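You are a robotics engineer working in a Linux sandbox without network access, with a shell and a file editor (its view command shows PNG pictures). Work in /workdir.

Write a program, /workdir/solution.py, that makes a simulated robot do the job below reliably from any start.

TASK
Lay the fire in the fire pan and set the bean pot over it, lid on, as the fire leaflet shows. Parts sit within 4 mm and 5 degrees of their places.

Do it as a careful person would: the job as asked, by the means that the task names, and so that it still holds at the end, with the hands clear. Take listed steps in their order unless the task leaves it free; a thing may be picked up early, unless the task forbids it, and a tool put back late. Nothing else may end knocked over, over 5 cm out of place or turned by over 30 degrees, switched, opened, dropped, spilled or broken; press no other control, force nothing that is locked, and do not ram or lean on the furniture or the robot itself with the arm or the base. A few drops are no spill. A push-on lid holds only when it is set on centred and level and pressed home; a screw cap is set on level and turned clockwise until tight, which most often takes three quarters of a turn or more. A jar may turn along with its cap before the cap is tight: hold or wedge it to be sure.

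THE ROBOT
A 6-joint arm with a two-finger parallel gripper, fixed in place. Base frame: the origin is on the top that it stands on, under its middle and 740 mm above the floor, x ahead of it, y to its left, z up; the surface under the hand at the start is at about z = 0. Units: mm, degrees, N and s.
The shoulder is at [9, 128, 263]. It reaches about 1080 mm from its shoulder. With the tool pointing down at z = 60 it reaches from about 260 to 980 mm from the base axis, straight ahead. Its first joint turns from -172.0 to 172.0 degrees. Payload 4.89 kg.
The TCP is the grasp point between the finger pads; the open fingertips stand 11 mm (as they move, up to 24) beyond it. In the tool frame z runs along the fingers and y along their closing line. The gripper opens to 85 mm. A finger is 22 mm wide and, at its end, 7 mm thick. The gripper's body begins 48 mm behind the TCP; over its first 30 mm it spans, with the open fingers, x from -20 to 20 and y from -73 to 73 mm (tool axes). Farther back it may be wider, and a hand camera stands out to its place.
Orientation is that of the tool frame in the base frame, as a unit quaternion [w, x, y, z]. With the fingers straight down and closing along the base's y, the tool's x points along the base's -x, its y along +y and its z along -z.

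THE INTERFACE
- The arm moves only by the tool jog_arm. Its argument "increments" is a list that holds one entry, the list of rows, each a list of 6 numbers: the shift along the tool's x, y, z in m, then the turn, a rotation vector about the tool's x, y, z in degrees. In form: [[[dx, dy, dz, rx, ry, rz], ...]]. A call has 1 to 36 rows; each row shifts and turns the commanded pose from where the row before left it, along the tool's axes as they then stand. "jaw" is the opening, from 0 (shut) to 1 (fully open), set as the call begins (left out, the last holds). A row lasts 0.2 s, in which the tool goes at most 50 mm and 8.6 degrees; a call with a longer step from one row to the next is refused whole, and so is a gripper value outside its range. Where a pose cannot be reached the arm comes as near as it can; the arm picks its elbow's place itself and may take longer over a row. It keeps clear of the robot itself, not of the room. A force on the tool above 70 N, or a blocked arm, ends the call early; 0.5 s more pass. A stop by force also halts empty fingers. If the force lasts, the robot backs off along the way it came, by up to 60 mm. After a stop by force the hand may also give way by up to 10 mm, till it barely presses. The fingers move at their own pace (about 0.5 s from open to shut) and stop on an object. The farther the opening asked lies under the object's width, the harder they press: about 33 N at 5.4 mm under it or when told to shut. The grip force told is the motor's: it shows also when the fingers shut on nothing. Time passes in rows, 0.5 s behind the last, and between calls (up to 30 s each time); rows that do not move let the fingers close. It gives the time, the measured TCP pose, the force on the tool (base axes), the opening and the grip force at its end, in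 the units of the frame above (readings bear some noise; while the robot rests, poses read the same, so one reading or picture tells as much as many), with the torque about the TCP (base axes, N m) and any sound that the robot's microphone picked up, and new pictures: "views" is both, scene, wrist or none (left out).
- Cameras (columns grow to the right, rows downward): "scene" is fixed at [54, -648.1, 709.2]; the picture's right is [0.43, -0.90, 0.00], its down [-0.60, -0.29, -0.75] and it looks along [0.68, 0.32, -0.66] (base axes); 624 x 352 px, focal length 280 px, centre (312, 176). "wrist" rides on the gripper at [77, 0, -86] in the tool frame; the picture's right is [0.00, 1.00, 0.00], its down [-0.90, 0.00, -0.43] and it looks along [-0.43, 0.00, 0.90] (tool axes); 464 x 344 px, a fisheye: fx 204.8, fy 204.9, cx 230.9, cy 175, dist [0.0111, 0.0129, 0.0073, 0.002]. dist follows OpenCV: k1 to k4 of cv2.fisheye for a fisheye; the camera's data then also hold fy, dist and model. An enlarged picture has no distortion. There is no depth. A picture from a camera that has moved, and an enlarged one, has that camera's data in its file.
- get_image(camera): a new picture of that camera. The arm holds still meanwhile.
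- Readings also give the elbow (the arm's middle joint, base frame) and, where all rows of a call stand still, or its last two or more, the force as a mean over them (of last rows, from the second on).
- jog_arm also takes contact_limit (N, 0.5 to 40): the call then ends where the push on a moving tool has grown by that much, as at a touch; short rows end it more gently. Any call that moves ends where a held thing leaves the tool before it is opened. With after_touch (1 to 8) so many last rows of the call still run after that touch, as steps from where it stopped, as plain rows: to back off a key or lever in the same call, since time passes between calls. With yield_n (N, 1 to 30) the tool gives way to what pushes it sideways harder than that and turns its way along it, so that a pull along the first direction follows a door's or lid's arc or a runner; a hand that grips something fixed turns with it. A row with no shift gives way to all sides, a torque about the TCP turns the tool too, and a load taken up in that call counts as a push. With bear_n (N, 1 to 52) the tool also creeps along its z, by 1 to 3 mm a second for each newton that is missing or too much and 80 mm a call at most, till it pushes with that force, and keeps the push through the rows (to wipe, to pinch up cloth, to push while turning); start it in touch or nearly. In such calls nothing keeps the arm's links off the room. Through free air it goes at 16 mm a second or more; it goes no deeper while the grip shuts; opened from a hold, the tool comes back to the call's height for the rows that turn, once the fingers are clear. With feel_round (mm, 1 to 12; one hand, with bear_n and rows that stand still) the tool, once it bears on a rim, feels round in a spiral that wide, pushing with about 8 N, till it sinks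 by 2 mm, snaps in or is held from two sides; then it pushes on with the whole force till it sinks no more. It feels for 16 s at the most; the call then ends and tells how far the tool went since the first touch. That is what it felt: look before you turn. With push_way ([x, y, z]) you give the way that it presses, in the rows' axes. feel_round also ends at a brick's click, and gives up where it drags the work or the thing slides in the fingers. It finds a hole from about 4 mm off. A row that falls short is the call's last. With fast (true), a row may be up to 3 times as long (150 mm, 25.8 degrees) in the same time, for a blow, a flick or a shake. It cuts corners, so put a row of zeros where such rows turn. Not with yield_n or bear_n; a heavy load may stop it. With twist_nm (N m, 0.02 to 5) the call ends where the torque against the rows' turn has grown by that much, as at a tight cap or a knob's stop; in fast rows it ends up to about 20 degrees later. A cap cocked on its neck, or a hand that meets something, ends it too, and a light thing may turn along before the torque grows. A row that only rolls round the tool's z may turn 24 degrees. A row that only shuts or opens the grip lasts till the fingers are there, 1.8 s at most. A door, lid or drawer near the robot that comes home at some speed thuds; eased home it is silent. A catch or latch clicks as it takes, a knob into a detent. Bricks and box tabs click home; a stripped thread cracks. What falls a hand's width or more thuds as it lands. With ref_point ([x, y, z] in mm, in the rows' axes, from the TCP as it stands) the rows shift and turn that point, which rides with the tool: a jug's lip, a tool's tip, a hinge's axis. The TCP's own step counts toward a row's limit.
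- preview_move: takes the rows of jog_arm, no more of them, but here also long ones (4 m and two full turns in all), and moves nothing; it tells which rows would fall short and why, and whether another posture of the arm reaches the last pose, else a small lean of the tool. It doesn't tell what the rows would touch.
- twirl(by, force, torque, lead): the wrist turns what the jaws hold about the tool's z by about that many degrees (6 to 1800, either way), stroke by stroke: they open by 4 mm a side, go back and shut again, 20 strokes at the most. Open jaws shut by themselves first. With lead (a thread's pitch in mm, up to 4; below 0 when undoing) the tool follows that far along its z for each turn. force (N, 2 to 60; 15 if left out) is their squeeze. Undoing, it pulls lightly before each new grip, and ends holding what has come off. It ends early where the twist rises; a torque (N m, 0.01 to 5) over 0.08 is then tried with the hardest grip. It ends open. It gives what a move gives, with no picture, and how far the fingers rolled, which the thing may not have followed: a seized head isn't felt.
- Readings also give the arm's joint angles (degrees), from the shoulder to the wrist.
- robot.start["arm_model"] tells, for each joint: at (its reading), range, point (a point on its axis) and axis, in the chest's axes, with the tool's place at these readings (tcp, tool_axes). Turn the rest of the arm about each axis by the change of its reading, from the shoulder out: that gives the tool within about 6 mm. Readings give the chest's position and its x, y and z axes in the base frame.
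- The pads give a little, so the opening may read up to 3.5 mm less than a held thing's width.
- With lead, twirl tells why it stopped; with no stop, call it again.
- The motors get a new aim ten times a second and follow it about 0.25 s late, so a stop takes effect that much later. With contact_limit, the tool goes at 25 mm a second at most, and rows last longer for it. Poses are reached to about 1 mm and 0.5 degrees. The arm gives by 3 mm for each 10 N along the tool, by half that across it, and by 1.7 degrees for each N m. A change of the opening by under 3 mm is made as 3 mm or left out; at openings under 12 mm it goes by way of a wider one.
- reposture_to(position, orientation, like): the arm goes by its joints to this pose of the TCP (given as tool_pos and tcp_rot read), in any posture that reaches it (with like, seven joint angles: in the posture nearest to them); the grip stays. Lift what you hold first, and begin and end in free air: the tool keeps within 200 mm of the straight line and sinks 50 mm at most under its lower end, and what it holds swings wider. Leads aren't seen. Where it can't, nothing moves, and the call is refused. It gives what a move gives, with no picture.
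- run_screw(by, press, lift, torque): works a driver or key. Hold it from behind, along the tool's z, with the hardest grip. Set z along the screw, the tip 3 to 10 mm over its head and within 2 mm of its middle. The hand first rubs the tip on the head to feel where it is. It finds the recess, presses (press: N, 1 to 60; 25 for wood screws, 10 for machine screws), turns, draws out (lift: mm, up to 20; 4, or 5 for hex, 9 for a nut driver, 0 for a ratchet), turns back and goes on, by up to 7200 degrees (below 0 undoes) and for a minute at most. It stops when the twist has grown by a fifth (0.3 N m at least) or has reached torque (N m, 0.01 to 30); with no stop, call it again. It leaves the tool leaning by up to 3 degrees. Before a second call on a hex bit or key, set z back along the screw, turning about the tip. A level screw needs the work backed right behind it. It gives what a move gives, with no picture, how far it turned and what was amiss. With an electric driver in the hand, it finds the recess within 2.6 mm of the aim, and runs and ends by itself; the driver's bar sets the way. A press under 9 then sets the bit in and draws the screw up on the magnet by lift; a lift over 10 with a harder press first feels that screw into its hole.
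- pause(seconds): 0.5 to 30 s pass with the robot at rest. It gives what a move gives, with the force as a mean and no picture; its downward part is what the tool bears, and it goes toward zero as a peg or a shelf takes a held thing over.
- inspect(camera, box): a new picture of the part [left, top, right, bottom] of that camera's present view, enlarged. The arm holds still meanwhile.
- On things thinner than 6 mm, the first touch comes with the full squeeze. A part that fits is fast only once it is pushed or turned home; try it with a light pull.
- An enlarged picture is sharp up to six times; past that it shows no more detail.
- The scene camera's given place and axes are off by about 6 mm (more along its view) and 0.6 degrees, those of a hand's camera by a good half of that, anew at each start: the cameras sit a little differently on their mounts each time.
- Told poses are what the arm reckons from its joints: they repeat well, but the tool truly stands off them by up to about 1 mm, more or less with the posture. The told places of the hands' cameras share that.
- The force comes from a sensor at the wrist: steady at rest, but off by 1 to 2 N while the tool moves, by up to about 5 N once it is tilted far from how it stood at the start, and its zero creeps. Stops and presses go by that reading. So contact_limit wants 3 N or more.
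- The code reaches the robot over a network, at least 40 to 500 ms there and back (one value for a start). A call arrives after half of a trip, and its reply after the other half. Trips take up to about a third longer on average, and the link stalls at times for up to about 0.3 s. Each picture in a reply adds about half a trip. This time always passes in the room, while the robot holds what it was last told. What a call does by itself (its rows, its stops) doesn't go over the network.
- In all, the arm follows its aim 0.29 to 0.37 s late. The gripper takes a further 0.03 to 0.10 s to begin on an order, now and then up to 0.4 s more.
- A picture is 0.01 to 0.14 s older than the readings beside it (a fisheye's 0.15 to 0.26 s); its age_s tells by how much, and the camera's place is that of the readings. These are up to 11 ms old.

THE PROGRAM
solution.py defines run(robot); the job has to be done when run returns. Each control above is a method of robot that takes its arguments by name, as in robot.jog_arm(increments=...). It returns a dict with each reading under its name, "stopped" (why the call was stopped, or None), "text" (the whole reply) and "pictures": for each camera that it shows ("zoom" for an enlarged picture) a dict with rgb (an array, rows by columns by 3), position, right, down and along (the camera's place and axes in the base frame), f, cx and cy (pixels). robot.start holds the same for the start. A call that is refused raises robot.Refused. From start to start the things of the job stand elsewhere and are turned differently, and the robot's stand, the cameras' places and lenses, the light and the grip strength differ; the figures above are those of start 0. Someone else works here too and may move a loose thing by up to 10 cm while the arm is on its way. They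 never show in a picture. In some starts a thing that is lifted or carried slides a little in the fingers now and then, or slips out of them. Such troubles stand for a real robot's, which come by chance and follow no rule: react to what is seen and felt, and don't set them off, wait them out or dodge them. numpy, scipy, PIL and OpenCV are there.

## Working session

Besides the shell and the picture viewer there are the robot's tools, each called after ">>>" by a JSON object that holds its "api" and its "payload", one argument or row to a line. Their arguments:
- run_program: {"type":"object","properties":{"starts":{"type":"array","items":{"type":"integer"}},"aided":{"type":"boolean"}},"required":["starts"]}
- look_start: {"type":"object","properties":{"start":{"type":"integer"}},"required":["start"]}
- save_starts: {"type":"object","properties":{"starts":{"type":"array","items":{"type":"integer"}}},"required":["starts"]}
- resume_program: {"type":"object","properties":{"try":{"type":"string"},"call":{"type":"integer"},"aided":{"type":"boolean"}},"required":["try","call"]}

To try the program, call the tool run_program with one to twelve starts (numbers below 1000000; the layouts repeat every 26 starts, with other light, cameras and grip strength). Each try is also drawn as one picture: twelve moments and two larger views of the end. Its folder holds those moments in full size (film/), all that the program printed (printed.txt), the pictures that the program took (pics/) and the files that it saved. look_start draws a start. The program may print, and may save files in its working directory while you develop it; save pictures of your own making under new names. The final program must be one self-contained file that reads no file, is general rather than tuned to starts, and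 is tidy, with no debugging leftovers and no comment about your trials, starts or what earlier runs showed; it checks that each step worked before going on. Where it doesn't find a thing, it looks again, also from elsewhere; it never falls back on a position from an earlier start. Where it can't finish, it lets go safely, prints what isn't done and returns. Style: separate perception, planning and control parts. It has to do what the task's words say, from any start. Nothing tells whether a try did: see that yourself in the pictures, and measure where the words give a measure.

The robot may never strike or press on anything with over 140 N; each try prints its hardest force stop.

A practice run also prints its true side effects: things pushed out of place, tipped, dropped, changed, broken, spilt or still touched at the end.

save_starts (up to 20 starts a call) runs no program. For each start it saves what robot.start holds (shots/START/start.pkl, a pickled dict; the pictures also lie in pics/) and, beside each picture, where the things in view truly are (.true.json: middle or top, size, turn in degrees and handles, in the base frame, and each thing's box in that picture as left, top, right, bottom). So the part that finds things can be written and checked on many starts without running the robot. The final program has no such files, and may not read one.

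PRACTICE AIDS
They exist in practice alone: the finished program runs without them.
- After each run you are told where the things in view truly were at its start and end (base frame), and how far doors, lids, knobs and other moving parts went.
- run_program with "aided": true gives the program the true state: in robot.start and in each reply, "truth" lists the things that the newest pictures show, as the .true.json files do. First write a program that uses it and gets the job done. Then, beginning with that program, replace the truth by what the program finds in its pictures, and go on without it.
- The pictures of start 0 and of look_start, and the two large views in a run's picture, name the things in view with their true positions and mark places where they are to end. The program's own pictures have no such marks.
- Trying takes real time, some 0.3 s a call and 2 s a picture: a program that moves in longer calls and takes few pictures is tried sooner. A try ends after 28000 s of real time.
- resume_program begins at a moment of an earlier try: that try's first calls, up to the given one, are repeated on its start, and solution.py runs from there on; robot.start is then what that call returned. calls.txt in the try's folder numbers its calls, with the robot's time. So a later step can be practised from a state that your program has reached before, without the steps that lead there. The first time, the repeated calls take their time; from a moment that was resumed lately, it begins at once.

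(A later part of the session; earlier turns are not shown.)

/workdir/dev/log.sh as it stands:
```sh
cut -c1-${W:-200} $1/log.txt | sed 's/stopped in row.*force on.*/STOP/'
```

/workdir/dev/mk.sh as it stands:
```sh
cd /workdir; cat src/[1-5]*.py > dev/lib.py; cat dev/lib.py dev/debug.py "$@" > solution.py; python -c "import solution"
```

>>> {"api": "run_program", "payload": {
  "starts": [17],
  "aided": true
}}

```text
start 17: the program ran to its end; ended at 889 s after 648 calls; force stops 0; side effects: none; picture: runs/031_start17/film.png
truly, at the start (base frame, mm): fire grate middle [800.0, 143.0, 18.0], turned 0.0 degrees; fire starter middle [433.0, -17.0, 27.0], turned 28.0 degrees; kindling stick middle [595.0, -39.0, 21.0], turned 0.0 degrees; kindling stick middle [595.0, -88.0, 21.0], turned 0.0 degrees; kindling stick middle [804.0, 25.0, 21.0], turned -148.0 degrees; kindling stick middle [745.0, -56.0, 21.0], turned 6.0 degrees; kindling stick middle [775.0, -107.0, 21.0], turned 7.0 degrees; kindling stick middle [1027.0, 59.0, 9.0], turned 90.0 degrees; kindling stick middle [947.0, -39.0, 21.0], turned 0.0 degrees; kindling stick middle [1006.0, -103.0, 21.0], turned -12.0 degrees; steel leg middle [430.0, 33.0, 76.0], turned 0.0 degrees; steel leg middle [430.0, 88.0, 76.0], turned 0.0 degrees; steel leg middle [430.0, 143.0, 76.0], turned 0.0 degrees; steel leg middle [430.0, 198.0, 76.0], turned 0.0 degrees; pot ring middle [280.0, 123.0, 25.0], turned 0.0 degrees; blue bean pot middle [950.0, 133.0, 40.0], turned 0.0 degrees
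truly, at the end (base frame, mm): fire grate middle [595.0, 113.0, 22.0], turned 0.0 degrees; fire starter middle [596.0, 113.0, 42.0], turned 90.0 degrees; kindling stick middle [596.0, 153.0, 36.0], turned 0.0 degrees; kindling stick middle [596.0, 73.0, 36.0], turned 0.0 degrees; kindling stick middle [636.0, 113.0, 54.0], turned -90.0 degrees; kindling stick middle [556.0, 113.0, 54.0], turned 90.0 degrees; kindling stick middle [596.0, 74.0, 72.0], turned 0.0 degrees; kindling stick middle [556.0, 113.0, 90.0], turned -90.0 degrees; kindling stick middle [596.0, 153.0, 72.0], turned 0.0 degrees; kindling stick middle [635.0, 114.0, 90.0], turned -90.0 degrees; steel leg middle [678.0, 30.0, 80.0], turned 15.0 degrees; steel leg middle [678.0, 196.0, 80.0], turned 15.0 degrees; steel leg middle [512.0, 195.0, 80.0], turned 0.0 degrees; steel leg middle [512.0, 30.0, 80.0], turned -15.0 degrees; pot ring middle [595.0, 113.0, 130.0], turned 0.0 degrees; blue bean pot middle [596.0, 114.0, 162.0], turned 91.0 degrees
```

```bash
cd /workdir; grep -h "TROUBLE\|NOTE\|SCORE\|Stopped\|SHOVE" runs/031_start17/log.txt | cut -c1-190 | uniq -c | head -20;  W=170 sh dev/log.sh runs/031_start17 | grep -v "update\|side" | grep "SHOVE \[" -A22 | head -50
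```

```text
      1 NOTE clear [('stick', 1027, 59, 9)]
      1   SHOVE None
      1 NOTE clear [('stick', 1027, 59, 9)]
      1   SHOVE ['[1028.7    58.93   45.84] yaw 90.0 tilt 155.0', '[1053.7    58.94   45.84] yaw 90.0 tilt 155.0', '[1048.94   58.94    9.  ] yaw 90.0 tilt 0.0']
      1 NOTE clear [('stick', 1049, 59, 9)]
      1 TROUBLE a stick of layer 4 - it slipped out of the fingers t=472.6
      1 NOTE clear [('stick', 1028, 53, 9)]
      1   SHOVE ['[1032.43   53.51   44.53] yaw 94.4 tilt 160.0', '[1053.36   55.13   44.53] yaw 94.4 tilt 160.0', '[1046.09   54.57    9.  ] yaw 94.4 tilt 0.0']
      1 NOTE clear [('stick', 1046, 55, 9)]
      1 SCORE gra 0.5/0 sta 1.0/0 sti 1.0/0 sti 1.0/0 sti 1.0/0 sti 1.0/0 sti 1.4/0 sti 1.0/0 sti 1.0/0 sti 1.0/0 leg 0.1/-0 leg 1.0/0 leg 0.1/-0 leg 0.1/0 rin 0.0/0 pot 1.4/1 lid ?
  SHOVE ['[1028.7    58.93   45.84] yaw 90.0 tilt 155.0', '[1053.7    58.94   45.84] yaw 90.0 tilt 155.0', '[1048.94   58.94    9.  ] yaw 90.0 tilt 0.0']
    touch 9 True t=417.4 at [1028.8   59.6   49.5] err [-0.26  2.04 -0.51] w=49.9 F=[-1.1, 0.0, -0.3]
    touch 8 True t=419.8 at [1028.7   59.8   43.9] err [-0.    2.41  1.06] w=49.9 F=[-1.0, 0.5, 1.2]
    touch 10 True t=422.6 at [1053.    60.    43.1] err [-0.7   2.6  -0.44] w=49.9 F=[-1.3, 0.4, -1.2]
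NOTE clear [('stick', 1049, 59, 9)]
== stick t=442.3 cpu=97: [1048.94   58.94    9.  ] yaw 90.0 tilt 0.0 grip at [ 0.    8.65 23.78] lean 20 open 32 joints [899.32  25.98  85.46]
  [71] confirm stick True [1047.87   58.53    9.  ] yaw 90.5 tilt 0.0 sup [0.92] | est-true [-0.13 -0.47  0.  ] 0.5 T0
  [72] confirm stick True [1047.56   58.18    9.  ] yaw 90.4 tilt 0.0 sup [0.92, 0.94] | est-true [-0.44 -0.82  0.  ] 0.4 T0
    touch 10 True t=466.4 at [1038.7   58.2   32.8] err [-0.23  2.86  0.02] w=31.9 F=[-0.9, -0.1, -0.5]
    shut 1 True t=467.6 at [1039.3   58.4   35. ] err [0.37 3.06 2.22] w=19.1 F=[-0.2, 0.6, 2.5]
  SPOT [895.55  36.2   21.07] yaw 0.2 tilt 0.0
    jog 18 EXC t=472.6 at [1024.7   55.4  133.3] err [129.21  27.88  73.37] w=0.0 F=[-0.7, -0.5, -2.0] REPLY stopped in row 5: the held thing left the tool; the commanded
TROUBLE a stick of layer 4 - it slipped out of the fingers t=472.6
NOTE clear [('stick', 1028, 53, 9)]
  SHOVE ['[1032.43   53.51   44.53] yaw 94.4 tilt 160.0', '[1053.36   55.13   44.53] yaw 94.4 tilt 160.0', '[1046.09   54.57    9.  ] yaw 94.4 tilt 0.0']
    touch 9 True t=517.7 at [1033.2   53.5   48. ] err [ 0.77 -0.01 -0.53] w=50.5 F=[-0.4, 0.6, -0.8]
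    touch 7 True t=519.9 at [1033.2   53.5   41.9] err [0.9  0.   0.15] w=50.5 F=[-0.9, 0.9, -0.8]
    touch 8 True t=522.3 at [1053.6   55.4   43.2] err [0.37 0.28 0.75] w=50.5 F=[-1.0, 0.1, -1.0]
NOTE clear [('stick', 1046, 55, 9)]
== stick t=542.3 cpu=130: [1046.09   54.57    9.  ] yaw 94.4 tilt 0.0 grip at [-50.     8.65  23.78] lean 20 open 32 joints [898.69  26.55  77.6 ]
  [82] confirm stick True [1045.6    54.52    9.  ] yaw 94.6 tilt 0.0 sup [0.88] | est-true [ 0.6  -0.48  0.  ] 0.6 T0
  [83] confirm stick True [1044.92   54.38    9.  ] yaw 94.4 tilt 0.0 sup [0.86, 0.94] | est-true [-0.08 -0.62  0.  ] 0.4 T0
    touch 10 True t=567.5 at [1041.     4.1   33.4] err [0.84 0.24 0.62] w=31.9 F=[-0.7, 0.4, -0.4]
    shut 1 True t=568.6 at [1041.3    3.9   35. ] err [1.14 0.04 2.22] w=18.8 F=[-0.4, 0.4, 2.3]
  SPOT [895.55  36.2   21.07] yaw 0.2 tilt 0.0
    touch 19 False t=580.5 at [946.4  27.9  47.1] err [ 1.49  0.28 14.05] w=18.8 F=[-1.2, -0.1, 0.5]
  proud 2.0
== stick t=583.2 cpu=132: [895.55  36.2   21.07] yaw -179.8 tilt 0.0 grip at [40.  -0.  18.8] lean 0 open 36 joints [796.27  66.07  -7.26]
  [85] confirm stick True [895.44  36.75  21.07] yaw -179.7 tilt 0.0 sup [0.95] | est-true [-0.56 -0.25  0.07] 0.3 T0
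  [86] confirm stick True [895.82  36.81  21.07] yaw -179.8 tilt 0.0 sup [0.95, 0.95] | est-true [-0.18 -0.19  0.07] 0.2 T0
    touch 10 True t=593.3 at [856.6  37.1  39.4] err [ 1.45  0.41 -0.47] w=35.7 F=[-0.8, -0.4, -0.3]
    shut 1 True t=594.5 at [856.5  37.1  39.4] err [ 1.35  0.41 -0.47] w=18.0 F=[-0.8, 0.0, -0.6]
  inhand stick share 0.87 shift [0.31 0.45 0.17] rot [-0.   -0.06  0.19] world [555.29 112.47 114.32] yaw -90.0 tilt 0.2 | est-true [-0.71 -0.53  0.32] -0.0 T0
  [89] drift [0. 0.]
    touch 2 True t=606.4 at [556.8  74.2 117.1] err [ 1.49  0.7  -0.45] w=18.0 F=[-1.4, 0.1, -0.7]
  inhand stick share 0.85 shift [ 0.04 -0.25  0.1 ] rot [ 0.03 -0.01 -0.13] world [556.34 113.03  98.42] yaw -89.9 tilt 0.1 | est-true [-0.66  0.03  0.42] 0.1 T0
  [90] drift [0. 0.]
```

```bash
cd /workdir; mkdir -p bak/src_031; cp src/* bak/src_031; sh dev/mk.sh; tail -3 solution.py | cut -c1-100
```

```text
        except Exception: print(traceback.format_exc())
        open('log.txt', 'w').write('\n'.join(_LOG) + '\n')
        pickle.dump(_RECORDS, open('records.pkl', 'wb')); pickle.dump(_ALL_TRUTH, open('truths.pkl',
```

>>> {"api": "run_program", "payload": {
  "starts": [52,53,54,55,56,57,59,60],
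  "aided": true
}}

```text
start 52: the program ran to its end; ended at 719 s after 543 calls; force stops 0; side effects: none; picture: runs/032_start52/film.png
truly, at the start (base frame, mm): fire grate middle [800.0, 143.0, 18.0], turned 0.0 degrees; fire starter middle [364.0, -65.0, 27.0], turned 86.0 degrees; kindling stick middle [594.0, -77.0, 21.0], turned -48.0 degrees; kindling stick middle [483.0, -71.0, 21.0], turned 88.0 degrees; kindling stick middle [790.0, 10.0, 21.0], turned 0.0 degrees; kindling stick middle [733.0, -39.0, 21.0], turned 170.0 degrees; kindling stick middle [790.0, -88.0, 21.0], turned 0.0 degrees; kindling stick middle [1018.0, 49.0, 21.0], turned 12.0 degrees; kindling stick middle [947.0, -39.0, 21.0], turned 0.0 degrees; kindling stick middle [947.0, -88.0, 21.0], turned 0.0 degrees; steel leg middle [430.0, 33.0, 76.0], turned 0.0 degrees; steel leg middle [430.0, 88.0, 76.0], turned 0.0 degrees; steel leg middle [430.0, 143.0, 76.0], turned 0.0 degrees; steel leg middle [430.0, 198.0, 76.0], turned 0.0 degrees; pot ring middle [280.0, 123.0, 25.0], turned 0.0 degrees; blue bean pot middle [976.0, 202.0, 40.0], turned 120.0 degrees
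truly, at the end (base frame, mm): fire grate middle [594.0, 112.0, 22.0], turned 0.0 degrees; fire starter middle [594.0, 113.0, 42.0], turned 90.0 degrees; kindling stick middle [595.0, 152.0, 36.0], turned 0.0 degrees; kindling stick middle [555.0, 113.0, 54.0], turned 90.0 degrees; kindling stick middle [634.0, 113.0, 54.0], turned -90.0 degrees; kindling stick middle [594.0, 73.0, 36.0], turned -179.0 degrees; kindling stick middle [596.0, 72.0, 72.0], turned 0.0 degrees; kindling stick middle [554.0, 112.0, 90.0], turned 90.0 degrees; kindling stick middle [595.0, 152.0, 72.0], turned 0.0 degrees; kindling stick middle [634.0, 113.0, 90.0], turned 90.0 degrees; steel leg middle [678.0, 31.0, 80.0], turned 16.0 degrees; steel leg middle [678.0, 196.0, 80.0], turned 15.0 degrees; steel leg middle [512.0, 196.0, 80.0], turned 0.0 degrees; steel leg middle [512.0, 30.0, 80.0], turned -14.0 degrees; pot ring middle [595.0, 112.0, 130.0], turned 0.0 degrees; blue bean pot middle [595.0, 113.0, 162.0], turned 90.0 degrees

start 53: the program ran to its end; ended at 697 s after 547 calls; force stops 0; side effects: none; picture: runs/032_start53/film.png
truly, at the start (base frame, mm): fire grate middle [750.0, 193.0, 18.0], turned 0.0 degrees; fire starter middle [509.0, -89.0, 15.0], turned -6.0 degrees; kindling stick middle [521.0, 22.0, 21.0], turned -177.0 degrees; kindling stick middle [419.0, -58.0, 21.0], turned 168.0 degrees; kindling stick middle [740.0, 60.0, 21.0], turned 0.0 degrees; kindling stick middle [891.0, 129.0, 21.0], turned 13.0 degrees; kindling stick middle [740.0, -38.0, 21.0], turned 0.0 degrees; kindling stick middle [945.0, 50.0, 21.0], turned 174.0 degrees; kindling stick middle [897.0, 11.0, 21.0], turned 0.0 degrees; kindling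 stick middle [897.0, -38.0, 21.0], turned 0.0 degrees; steel leg middle [380.0, 83.0, 76.0], turned 0.0 degrees; steel leg middle [380.0, 138.0, 76.0], turned 0.0 degrees; steel leg middle [380.0, 193.0, 76.0], turned 0.0 degrees; steel leg middle [380.0, 248.0, 76.0], turned 0.0 degrees; pot ring middle [230.0, 173.0, 25.0], turned 0.0 degrees; blue bean pot middle [902.0, 249.0, 40.0], turned -1.0 degrees
truly, at the end (base frame, mm): fire grate middle [545.0, 163.0, 22.0], turned 0.0 degrees; fire starter middle [544.0, 162.0, 42.0], turned 90.0 degrees; kindling stick middle [545.0, 204.0, 36.0], turned -180.0 degrees; kindling stick middle [505.0, 163.0, 54.0], turned -90.0 degrees; kindling stick middle [545.0, 123.0, 36.0], turned 0.0 degrees; kindling stick middle [545.0, 122.0, 72.0], turned 0.0 degrees; kindling stick middle [585.0, 163.0, 54.0], turned 90.0 degrees; kindling stick middle [505.0, 163.0, 90.0], turned -90.0 degrees; kindling stick middle [546.0, 203.0, 72.0], turned 0.0 degrees; kindling stick middle [585.0, 163.0, 90.0], turned 90.0 degrees; steel leg middle [628.0, 79.0, 80.0], turned 1.0 degrees; steel leg middle [628.0, 245.0, 80.0], turned 15.0 degrees; steel leg middle [463.0, 245.0, 80.0], turned 16.0 degrees; steel leg middle [462.0, 80.0, 80.0], turned -30.0 degrees; pot ring middle [545.0, 162.0, 130.0], turned 0.0 degrees; blue bean pot middle [545.0, 165.0, 162.0], turned -90.0 degrees

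start 54: the program ran to its end; ended at 780 s after 621 calls; force stops 0; side effects: none; picture: runs/032_start54/film.png
truly, at the start (base frame, mm): fire grate middle [800.0, -157.0, 18.0], turned 0.0 degrees; fire starter middle [450.0, -321.0, 27.0], turned -108.0 degrees; kindling stick middle [595.0, -339.0, 21.0], turned 0.0 degrees; kindling stick middle [595.0, -388.0, 21.0], turned 0.0 degrees; kindling stick middle [701.0, -369.0, 21.0], turned 95.0 degrees; kindling stick middle [790.0, -339.0, 21.0], turned 0.0 degrees; kindling stick middle [790.0, -388.0, 21.0], turned 0.0 degrees; kindling stick middle [947.0, -290.0, 21.0], turned 0.0 degrees; kindling stick middle [947.0, -339.0, 21.0], turned 0.0 degrees; kindling stick middle [928.0, -250.0, 21.0], turned 5.0 degrees; steel leg middle [430.0, -267.0, 76.0], turned 0.0 degrees; steel leg middle [430.0, -212.0, 76.0], turned 0.0 degrees; steel leg middle [430.0, -157.0, 76.0], turned 0.0 degrees; steel leg middle [430.0, -102.0, 76.0], turned 0.0 degrees; pot ring middle [280.0, -177.0, 25.0], turned 0.0 degrees; blue bean pot middle [955.0, -98.0, 40.0], turned -73.0 degrees
truly, at the end (base frame, mm): fire grate middle [595.0, -187.0, 22.0], turned 0.0 degrees; fire starter middle [595.0, -186.0, 42.0], turned -90.0 degrees; kindling stick middle [596.0, -147.0, 36.0], turned 0.0 degrees; kindling stick middle [595.0, -227.0, 36.0], turned 0.0 degrees; kindling stick middle [555.0, -187.0, 54.0], turned 90.0 degrees; kindling stick middle [635.0, -187.0, 54.0], turned -90.0 degrees; kindling stick middle [596.0, -227.0, 72.0], turned 0.0 degrees; kindling stick middle [636.0, -186.0, 90.0], turned -90.0 degrees; kindling stick middle [555.0, -187.0, 90.0], turned -90.0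 degrees; kindling stick middle [596.0, -147.0, 72.0], turned 0.0 degrees; steel leg middle [678.0, -270.0, 80.0], turned 15.0 degrees; steel leg middle [678.0, -104.0, 80.0], turned 30.0 degrees; steel leg middle [512.0, -104.0, 80.0], turned 15.0 degrees; steel leg middle [512.0, -270.0, 80.0], turned -15.0 degrees; pot ring middle [596.0, -186.0, 130.0], turned 0.0 degrees; blue bean pot middle [596.0, -188.0, 162.0], turned -91.0 degrees

start 55: the program ran to its end; ended at 733 s after 571 calls; force stops 0; side effects: none; picture: runs/032_start55/film.png
truly, at the start (base frame, mm): fire grate middle [800.0, 143.0, 18.0], turned 0.0 degrees; fire starter middle [367.0, -79.0, 27.0], turned 130.0 degrees; kindling stick middle [476.0, -37.0, 21.0], turned -180.0 degrees; kindling stick middle [513.0, -103.0, 21.0], turned -22.0 degrees; kindling stick middle [790.0, 10.0, 21.0], turned 0.0 degrees; kindling stick middle [790.0, -39.0, 21.0], turned 0.0 degrees; kindling stick middle [790.0, -88.0, 21.0], turned 0.0 degrees; kindling stick middle [947.0, 10.0, 21.0], turned 0.0 degrees; kindling stick middle [947.0, -39.0, 21.0], turned 0.0 degrees; kindling stick middle [947.0, -88.0, 21.0], turned 0.0 degrees; steel leg middle [430.0, 33.0, 76.0], turned 0.0 degrees; steel leg middle [430.0, 88.0, 76.0], turned 0.0 degrees; steel leg middle [430.0, 143.0, 76.0], turned 0.0 degrees; steel leg middle [430.0, 198.0, 76.0], turned 0.0 degrees; pot ring middle [280.0, 123.0, 25.0], turned 0.0 degrees; blue bean pot middle [950.0, 133.0, 40.0], turned 0.0 degrees
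truly, at the end (base frame, mm): fire grate middle [595.0, 113.0, 22.0], turned 0.0 degrees; fire starter middle [596.0, 112.0, 42.0], turned -180.0 degrees; kindling stick middle [595.0, 152.0, 36.0], turned 180.0 degrees; kindling stick middle [555.0, 113.0, 54.0], turned 90.0 degrees; kindling stick middle [594.0, 72.0, 36.0], turned 0.0 degrees; kindling stick middle [635.0, 112.0, 54.0], turned 90.0 degrees; kindling stick middle [596.0, 72.0, 72.0], turned 0.0 degrees; kindling stick middle [595.0, 152.0, 72.0], turned 0.0 degrees; kindling stick middle [635.0, 113.0, 90.0], turned 90.0 degrees; kindling stick middle [555.0, 113.0, 90.0], turned 90.0 degrees; steel leg middle [678.0, 30.0, 80.0], turned 15.0 degrees; steel leg middle [678.0, 195.0, 80.0], turned 16.0 degrees; steel leg middle [513.0, 196.0, 80.0], turned 0.0 degrees; steel leg middle [512.0, 30.0, 80.0], turned -15.0 degrees; pot ring middle [594.0, 112.0, 130.0], turned 0.0 degrees; blue bean pot middle [596.0, 111.0, 162.0], turned 90.0 degrees

start 56: the program ran to its end; ended at 826 s after 617 calls; force stops 0; side effects: none; picture: runs/032_start56/film.png
truly, at the start (base frame, mm): fire grate middle [750.0, 93.0, 18.0], turned 0.0 degrees; fire starter middle [304.0, -85.0, 27.0], turned -6.0 degrees; kindling stick middle [474.0, -85.0, 21.0], turned -177.0 degrees; kindling stick middle [470.0, -160.0, 21.0], turned -174.0 degrees; kindling stick middle [740.0, -40.0, 21.0], turned 0.0 degrees; kindling stick middle [740.0, -89.0, 21.0], turned 0.0 degrees; kindling stick middle [740.0, -138.0, 21.0], turned 0.0 degrees; kindling stick middle [897.0, -40.0, 21.0], turned 0.0 degrees; kindling stick middle [956.0, 20.0, 21.0], turned -9.0 degrees; kindling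 stick middle [897.0, -138.0, 21.0], turned 0.0 degrees; steel leg middle [380.0, -17.0, 76.0], turned 0.0 degrees; steel leg middle [380.0, 38.0, 76.0], turned 0.0 degrees; steel leg middle [380.0, 93.0, 76.0], turned 0.0 degrees; steel leg middle [380.0, 148.0, 76.0], turned 0.0 degrees; pot ring middle [230.0, 73.0, 25.0], turned 0.0 degrees; blue bean pot middle [904.0, 155.0, 40.0], turned 156.0 degrees
truly, at the end (base frame, mm): fire grate middle [545.0, 62.0, 22.0], turned 0.0 degrees; fire starter middle [544.0, 62.0, 42.0], turned 0.0 degrees; kindling stick middle [545.0, 103.0, 36.0], turned -180.0 degrees; kindling stick middle [505.0, 63.0, 54.0], turned -90.0 degrees; kindling stick middle [544.0, 22.0, 36.0], turned 0.0 degrees; kindling stick middle [584.0, 63.0, 54.0], turned -90.0 degrees; kindling stick middle [545.0, 22.0, 72.0], turned 0.0 degrees; kindling stick middle [544.0, 102.0, 72.0], turned 0.0 degrees; kindling stick middle [504.0, 62.0, 90.0], turned -90.0 degrees; kindling stick middle [585.0, 63.0, 90.0], turned 90.0 degrees; steel leg middle [628.0, -21.0, 80.0], turned 15.0 degrees; steel leg middle [628.0, 146.0, 80.0], turned 30.0 degrees; steel leg middle [462.0, 146.0, 80.0], turned 0.0 degrees; steel leg middle [462.0, -21.0, 80.0], turned -29.0 degrees; pot ring middle [545.0, 62.0, 130.0], turned 0.0 degrees; blue bean pot middle [544.0, 63.0, 162.0], turned 91.0 degrees

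start 57: the program ran to its end; ended at 791 s after 569 calls; force stops 0; side effects: none; picture: runs/032_start57/film.png
truly, at the start (base frame, mm): fire grate middle [667.0, -465.0, 18.0], turned -45.0 degrees; fire starter middle [318.0, -498.0, 22.0], turned -74.0 degrees; kindling stick middle [197.0, -382.0, 9.0], turned 135.0 degrees; kindling stick middle [383.0, -455.0, 21.0], turned 118.0 degrees; kindling stick middle [566.0, -552.0, 21.0], turned -45.0 degrees; kindling stick middle [531.0, -586.0, 21.0], turned -45.0 degrees; kindling stick middle [474.0, -661.0, 9.0], turned 137.0 degrees; kindling stick middle [677.0, -663.0, 21.0], turned -45.0 degrees; kindling stick middle [642.0, -697.0, 21.0], turned -45.0 degrees; kindling stick middle [607.0, -732.0, 21.0], turned -45.0 degrees; steel leg middle [327.0, -281.0, 76.0], turned -45.0 degrees; steel leg middle [366.0, -242.0, 76.0], turned -45.0 degrees; steel leg middle [405.0, -203.0, 76.0], turned -45.0 degrees; steel leg middle [444.0, -164.0, 76.0], turned -45.0 degrees; pot ring middle [285.0, -111.0, 25.0], turned -45.0 degrees; blue bean pot middle [812.0, -561.0, 40.0], turned -171.0 degrees
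truly, at the end (base frame, mm): fire grate middle [500.0, -341.0, 22.0], turned -45.0 degrees; fire starter middle [501.0, -341.0, 42.0], turned -45.0 degrees; kindling stick middle [529.0, -369.0, 90.0], turned -135.0 degrees; kindling stick middle [529.0, -313.0, 36.0], turned 135.0 degrees; kindling stick middle [472.0, -370.0, 36.0], turned -45.0 degrees; kindling stick middle [472.0, -312.0, 54.0], turned -135.0 degrees; kindling stick middle [473.0, -313.0, 90.0], turned -135.0 degrees; kindling stick middle [530.0, -370.0, 54.0], turned -135.0 degrees; kindling stick middle [473.0, -370.0, 72.0], turned -45.0 degrees; kindling stick middle [528.0, -313.0, 72.0], turned -45.0 degrees; steel leg middle [501.0, -459.0, 80.0], turned -30.0 degrees; steel leg middle [618.0, -341.0, 80.0], turned -30.0 degrees; steel leg middle [500.0, -224.0, 80.0], turned -45.0 degrees; steel leg middle [383.0, -341.0, 80.0], turned -60.0 degrees; pot ring middle [500.0, -341.0, 130.0], turned -45.0 degrees; blue bean pot middle [499.0, -340.0, 162.0], turned -135.0 degrees

start 59: the program ran to its end; ended at 739 s after 557 calls; force stops 0; side effects: none; picture: runs/032_start59/film.png
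truly, at the start (base frame, mm): fire grate middle [800.0, 193.0, 18.0], turned 0.0 degrees; fire starter middle [370.0, -97.0, 15.0], turned 152.0 degrees; kindling stick middle [561.0, -41.0, 21.0], turned -27.0 degrees; kindling stick middle [419.0, -2.0, 21.0], turned 12.0 degrees; kindling stick middle [957.0, 66.0, 21.0], turned 179.0 degrees; kindling stick middle [790.0, 11.0, 21.0], turned 0.0 degrees; kindling stick middle [777.0, -85.0, 9.0], turned 174.0 degrees; kindling stick middle [687.0, -19.0, 21.0], turned 89.0 degrees; kindling stick middle [947.0, 11.0, 21.0], turned 0.0 degrees; kindling stick middle [942.0, -54.0, 21.0], turned -156.0 degrees; steel leg middle [430.0, 83.0, 76.0], turned 0.0 degrees; steel leg middle [430.0, 138.0, 76.0], turned 0.0 degrees; steel leg middle [430.0, 193.0, 76.0], turned 0.0 degrees; steel leg middle [430.0, 248.0, 76.0], turned 0.0 degrees; pot ring middle [280.0, 173.0, 25.0], turned 0.0 degrees; blue bean pot middle [945.0, 217.0, 40.0], turned -18.0 degrees
truly, at the end (base frame, mm): fire grate middle [595.0, 163.0, 22.0], turned 0.0 degrees; fire starter middle [594.0, 164.0, 42.0], turned -90.0 degrees; kindling stick middle [596.0, 124.0, 36.0], turned 0.0 degrees; kindling stick middle [554.0, 163.0, 54.0], turned 90.0 degrees; kindling stick middle [595.0, 204.0, 72.0], turned -180.0 degrees; kindling stick middle [634.0, 164.0, 54.0], turned -90.0 degrees; kindling stick middle [596.0, 124.0, 72.0], turned -180.0 degrees; kindling stick middle [595.0, 204.0, 36.0], turned -179.0 degrees; kindling stick middle [635.0, 163.0, 90.0], turned 90.0 degrees; kindling stick middle [554.0, 164.0, 90.0], turned -90.0 degrees; steel leg middle [678.0, 80.0, 80.0], turned 0.0 degrees; steel leg middle [679.0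, 246.0, 80.0], turned 15.0 degrees; steel leg middle [512.0, 246.0, 80.0], turned 15.0 degrees; steel leg middle [512.0, 81.0, 80.0], turned -30.0 degrees; pot ring middle [595.0, 163.0, 130.0], turned 0.0 degrees; blue bean pot middle [595.0, 165.0, 162.0], turned -89.0 degrees

start 60: the program ran to its end; ended at 665 s after 548 calls; force stops 0; side effects: none; picture: runs/032_start60/film.png
truly, at the start (base frame, mm): fire grate middle [667.0, -465.0, 18.0], turned -45.0 degrees; fire starter middle [173.0, -327.0, 27.0], turned -178.0 degrees; kindling stick middle [356.0, -414.0, 21.0], turned 136.0 degrees; kindling stick middle [267.0, -372.0, 21.0], turned -132.0 degrees; kindling stick middle [566.0, -552.0, 21.0], turned -45.0 degrees; kindling stick middle [389.0, -513.0, 21.0], turned -50.0 degrees; kindling stick middle [501.0, -606.0, 21.0], turned -77.0 degrees; kindling stick middle [677.0, -663.0, 21.0], turned -45.0 degrees; kindling stick middle [642.0, -697.0, 21.0], turned -45.0 degrees; kindling stick middle [599.0, -779.0, 9.0], turned 140.0 degrees; steel leg middle [327.0, -281.0, 76.0], turned -45.0 degrees; steel leg middle [366.0, -242.0, 76.0], turned -45.0 degrees; steel leg middle [405.0, -203.0, 76.0], turned -45.0 degrees; steel leg middle [444.0, -164.0, 76.0], turned -45.0 degrees; pot ring middle [285.0, -111.0, 25.0], turned -45.0 degrees; blue bean pot middle [817.0, -547.0, 40.0], turned 162.0 degrees
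truly, at the end (base frame, mm): fire grate middle [500.0, -340.0, 22.0], turned -45.0 degrees; fire starter middle [501.0, -341.0, 42.0], turned -135.0 degrees; kindling stick middle [529.0, -313.0, 36.0], turned 135.0 degrees; kindling stick middle [529.0, -370.0, 54.0], turned -135.0 degrees; kindling stick middle [472.0, -313.0, 54.0], turned -135.0 degrees; kindling stick middle [473.0, -370.0, 36.0], turned -45.0 degrees; kindling stick middle [473.0, -370.0, 72.0], turned -45.0 degrees; kindling stick middle [529.0, -313.0, 72.0], turned -45.0 degrees; kindling stick middle [529.0, -369.0, 90.0], turned -135.0 degrees; kindling stick middle [472.0, -313.0, 90.0], turned -135.0 degrees; steel leg middle [500.0, -458.0, 80.0], turned -30.0 degrees; steel leg middle [618.0, -341.0, 80.0], turned -30.0 degrees; steel leg middle [500.0, -223.0, 80.0], turned -45.0 degrees; steel leg middle [383.0, -341.0, 80.0], turned -69.0 degrees; pot ring middle [500.0, -341.0, 130.0], turned -45.0 degrees; blue bean pot middle [499.0, -342.0, 162.0], turned -135.0 degrees
```

```bash
cd /workdir; grep -h "TROUBLE\|NOTE\|SCORE" runs/032_start*/log.txt | cut -c1-200 | head -60; wc -l src/*.py; diff -r src bak/src_031 && echo same
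```

```text
SCORE gra 1.5/0 sta 1.0/0 sti 1.0/0 sti 1.0/1 sti 0.0/0 sti 1.0/0 sti 1.4/0 sti 1.0/0 sti 1.0/0 sti 1.4/0 leg 0.1/-0 leg 0.1/0 leg 1.0/-0 leg 0.1/0 rin 1.0/0 pot 0.0/0 lid ?
SCORE gra 0.5/0 sta 1.4/0 sti 1.0/0 sti 0.0/0 sti 0.0/0 sti 0.0/0 sti 1.0/0 sti 1.0/0 sti 0.0/0 sti 0.0/0 leg 1.0/-0 leg 1.3/-0 leg 1.0/-0 leg 0.1/0 rin 1.0/0 pot 2.0/0 lid ?
TROUBLE a stick of layer 1 - the pan or a part in it has been moved t=146.6
TROUBLE a stick of layer 1 - the fingers did not close on it as they should t=196.2
TROUBLE a stick of layer 1 - the fingers met something on their way to it t=238.7
SCORE gra 0.5/0 sta 1.0/0 sti 1.0/0 sti 0.0/0 sti 0.0/0 sti 0.0/0 sti 1.0/0 sti 1.0/0 sti 1.4/0 sti 0.0/0 leg 0.1/-0 leg 0.1/-0 leg 0.1/-0 leg 0.1/0 rin 1.4/0 pot 1.4/-1 lid ?
TROUBLE a stick of layer 1 - it is no longer where it was t=169.9
SCORE gra 0.5/0 sta 1.4/0 sti 1.0/0 sti 1.4/0 sti 0.0/0 sti 1.0/0 sti 1.4/0 sti 1.0/0 sti 0.0/0 sti 0.0/0 leg 1.0/-0 leg 0.9/0 leg 0.1/-0 leg 0.1/0 rin 1.4/0 pot 2.2/0 lid ?
TROUBLE the grate - it is no longer where it was t=126.1
TROUBLE a stick of layer 1 - the pan or a part in it has been moved t=281.9
SCORE gra 1.1/0 sta 1.4/0 sti 0.0/0 sti 1.4/0 sti 0.0/0 sti 1.0/0 sti 1.0/0 sti 1.4/0 sti 0.0/0 sti 1.4/0 leg 0.1/-0 leg 0.1/0 leg 1.0/-0 leg 1.0/0 rin 1.0/0 pot 1.0/1 lid ?
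NOTE clear [('stick', 196, -382, 9), ('stick', 474, -661, 9)]
NOTE clear [('stick', 474, -661, 9)]
SCORE gra 1.0/0 sta 0.3/0 sti 0.1/0 sti 0.7/0 sti 1.1/0 sti 1.0/0 sti 0.6/0 sti 1.1/0 sti 0.6/0 sti 0.5/0 leg 0.5/-0 leg 0.9/0 leg 0.3/-0 leg 0.7/0 rin 0.9/0 pot 2.2/0 lid ?
TROUBLE a stick of layer 2 - it is no longer where it was t=250.0
SCORE gra 0.5/0 sta 1.4/0 sti 1.0/1 sti 1.4/0 sti 1.0/0 sti 1.4/0 sti 1.4/0 sti 1.0/0 sti 0.0/0 sti 1.4/0 leg 0.9/-0 leg 0.1/-0 leg 0.1/0 leg 1.0/0 rin 0.0/0 pot 2.0/1 lid 2.1/-0
NOTE clear [('stick', 600, -777, 9)]
SCORE gra 1.6/0 sta 0.3/0 sti 0.1/0 sti 0.6/0 sti 0.5/0 sti 0.5/0 sti 0.6/0 sti 0.1/0 sti 0.6/0 sti 0.5/0 leg 0.5/-0 leg 1.4/0 leg 1.2/-0 leg 0.7/-0 rin 0.9/0 pot 2.0/0 lid ?
   287 src/10_geometry.py
   132 src/20_models.py
   317 src/30_view.py
   265 src/35_find.py
   252 src/38_scene.py
   331 src/40_kin.py
   122 src/50_arm.py
   373 src/55_job.py
  2079 total
same
```

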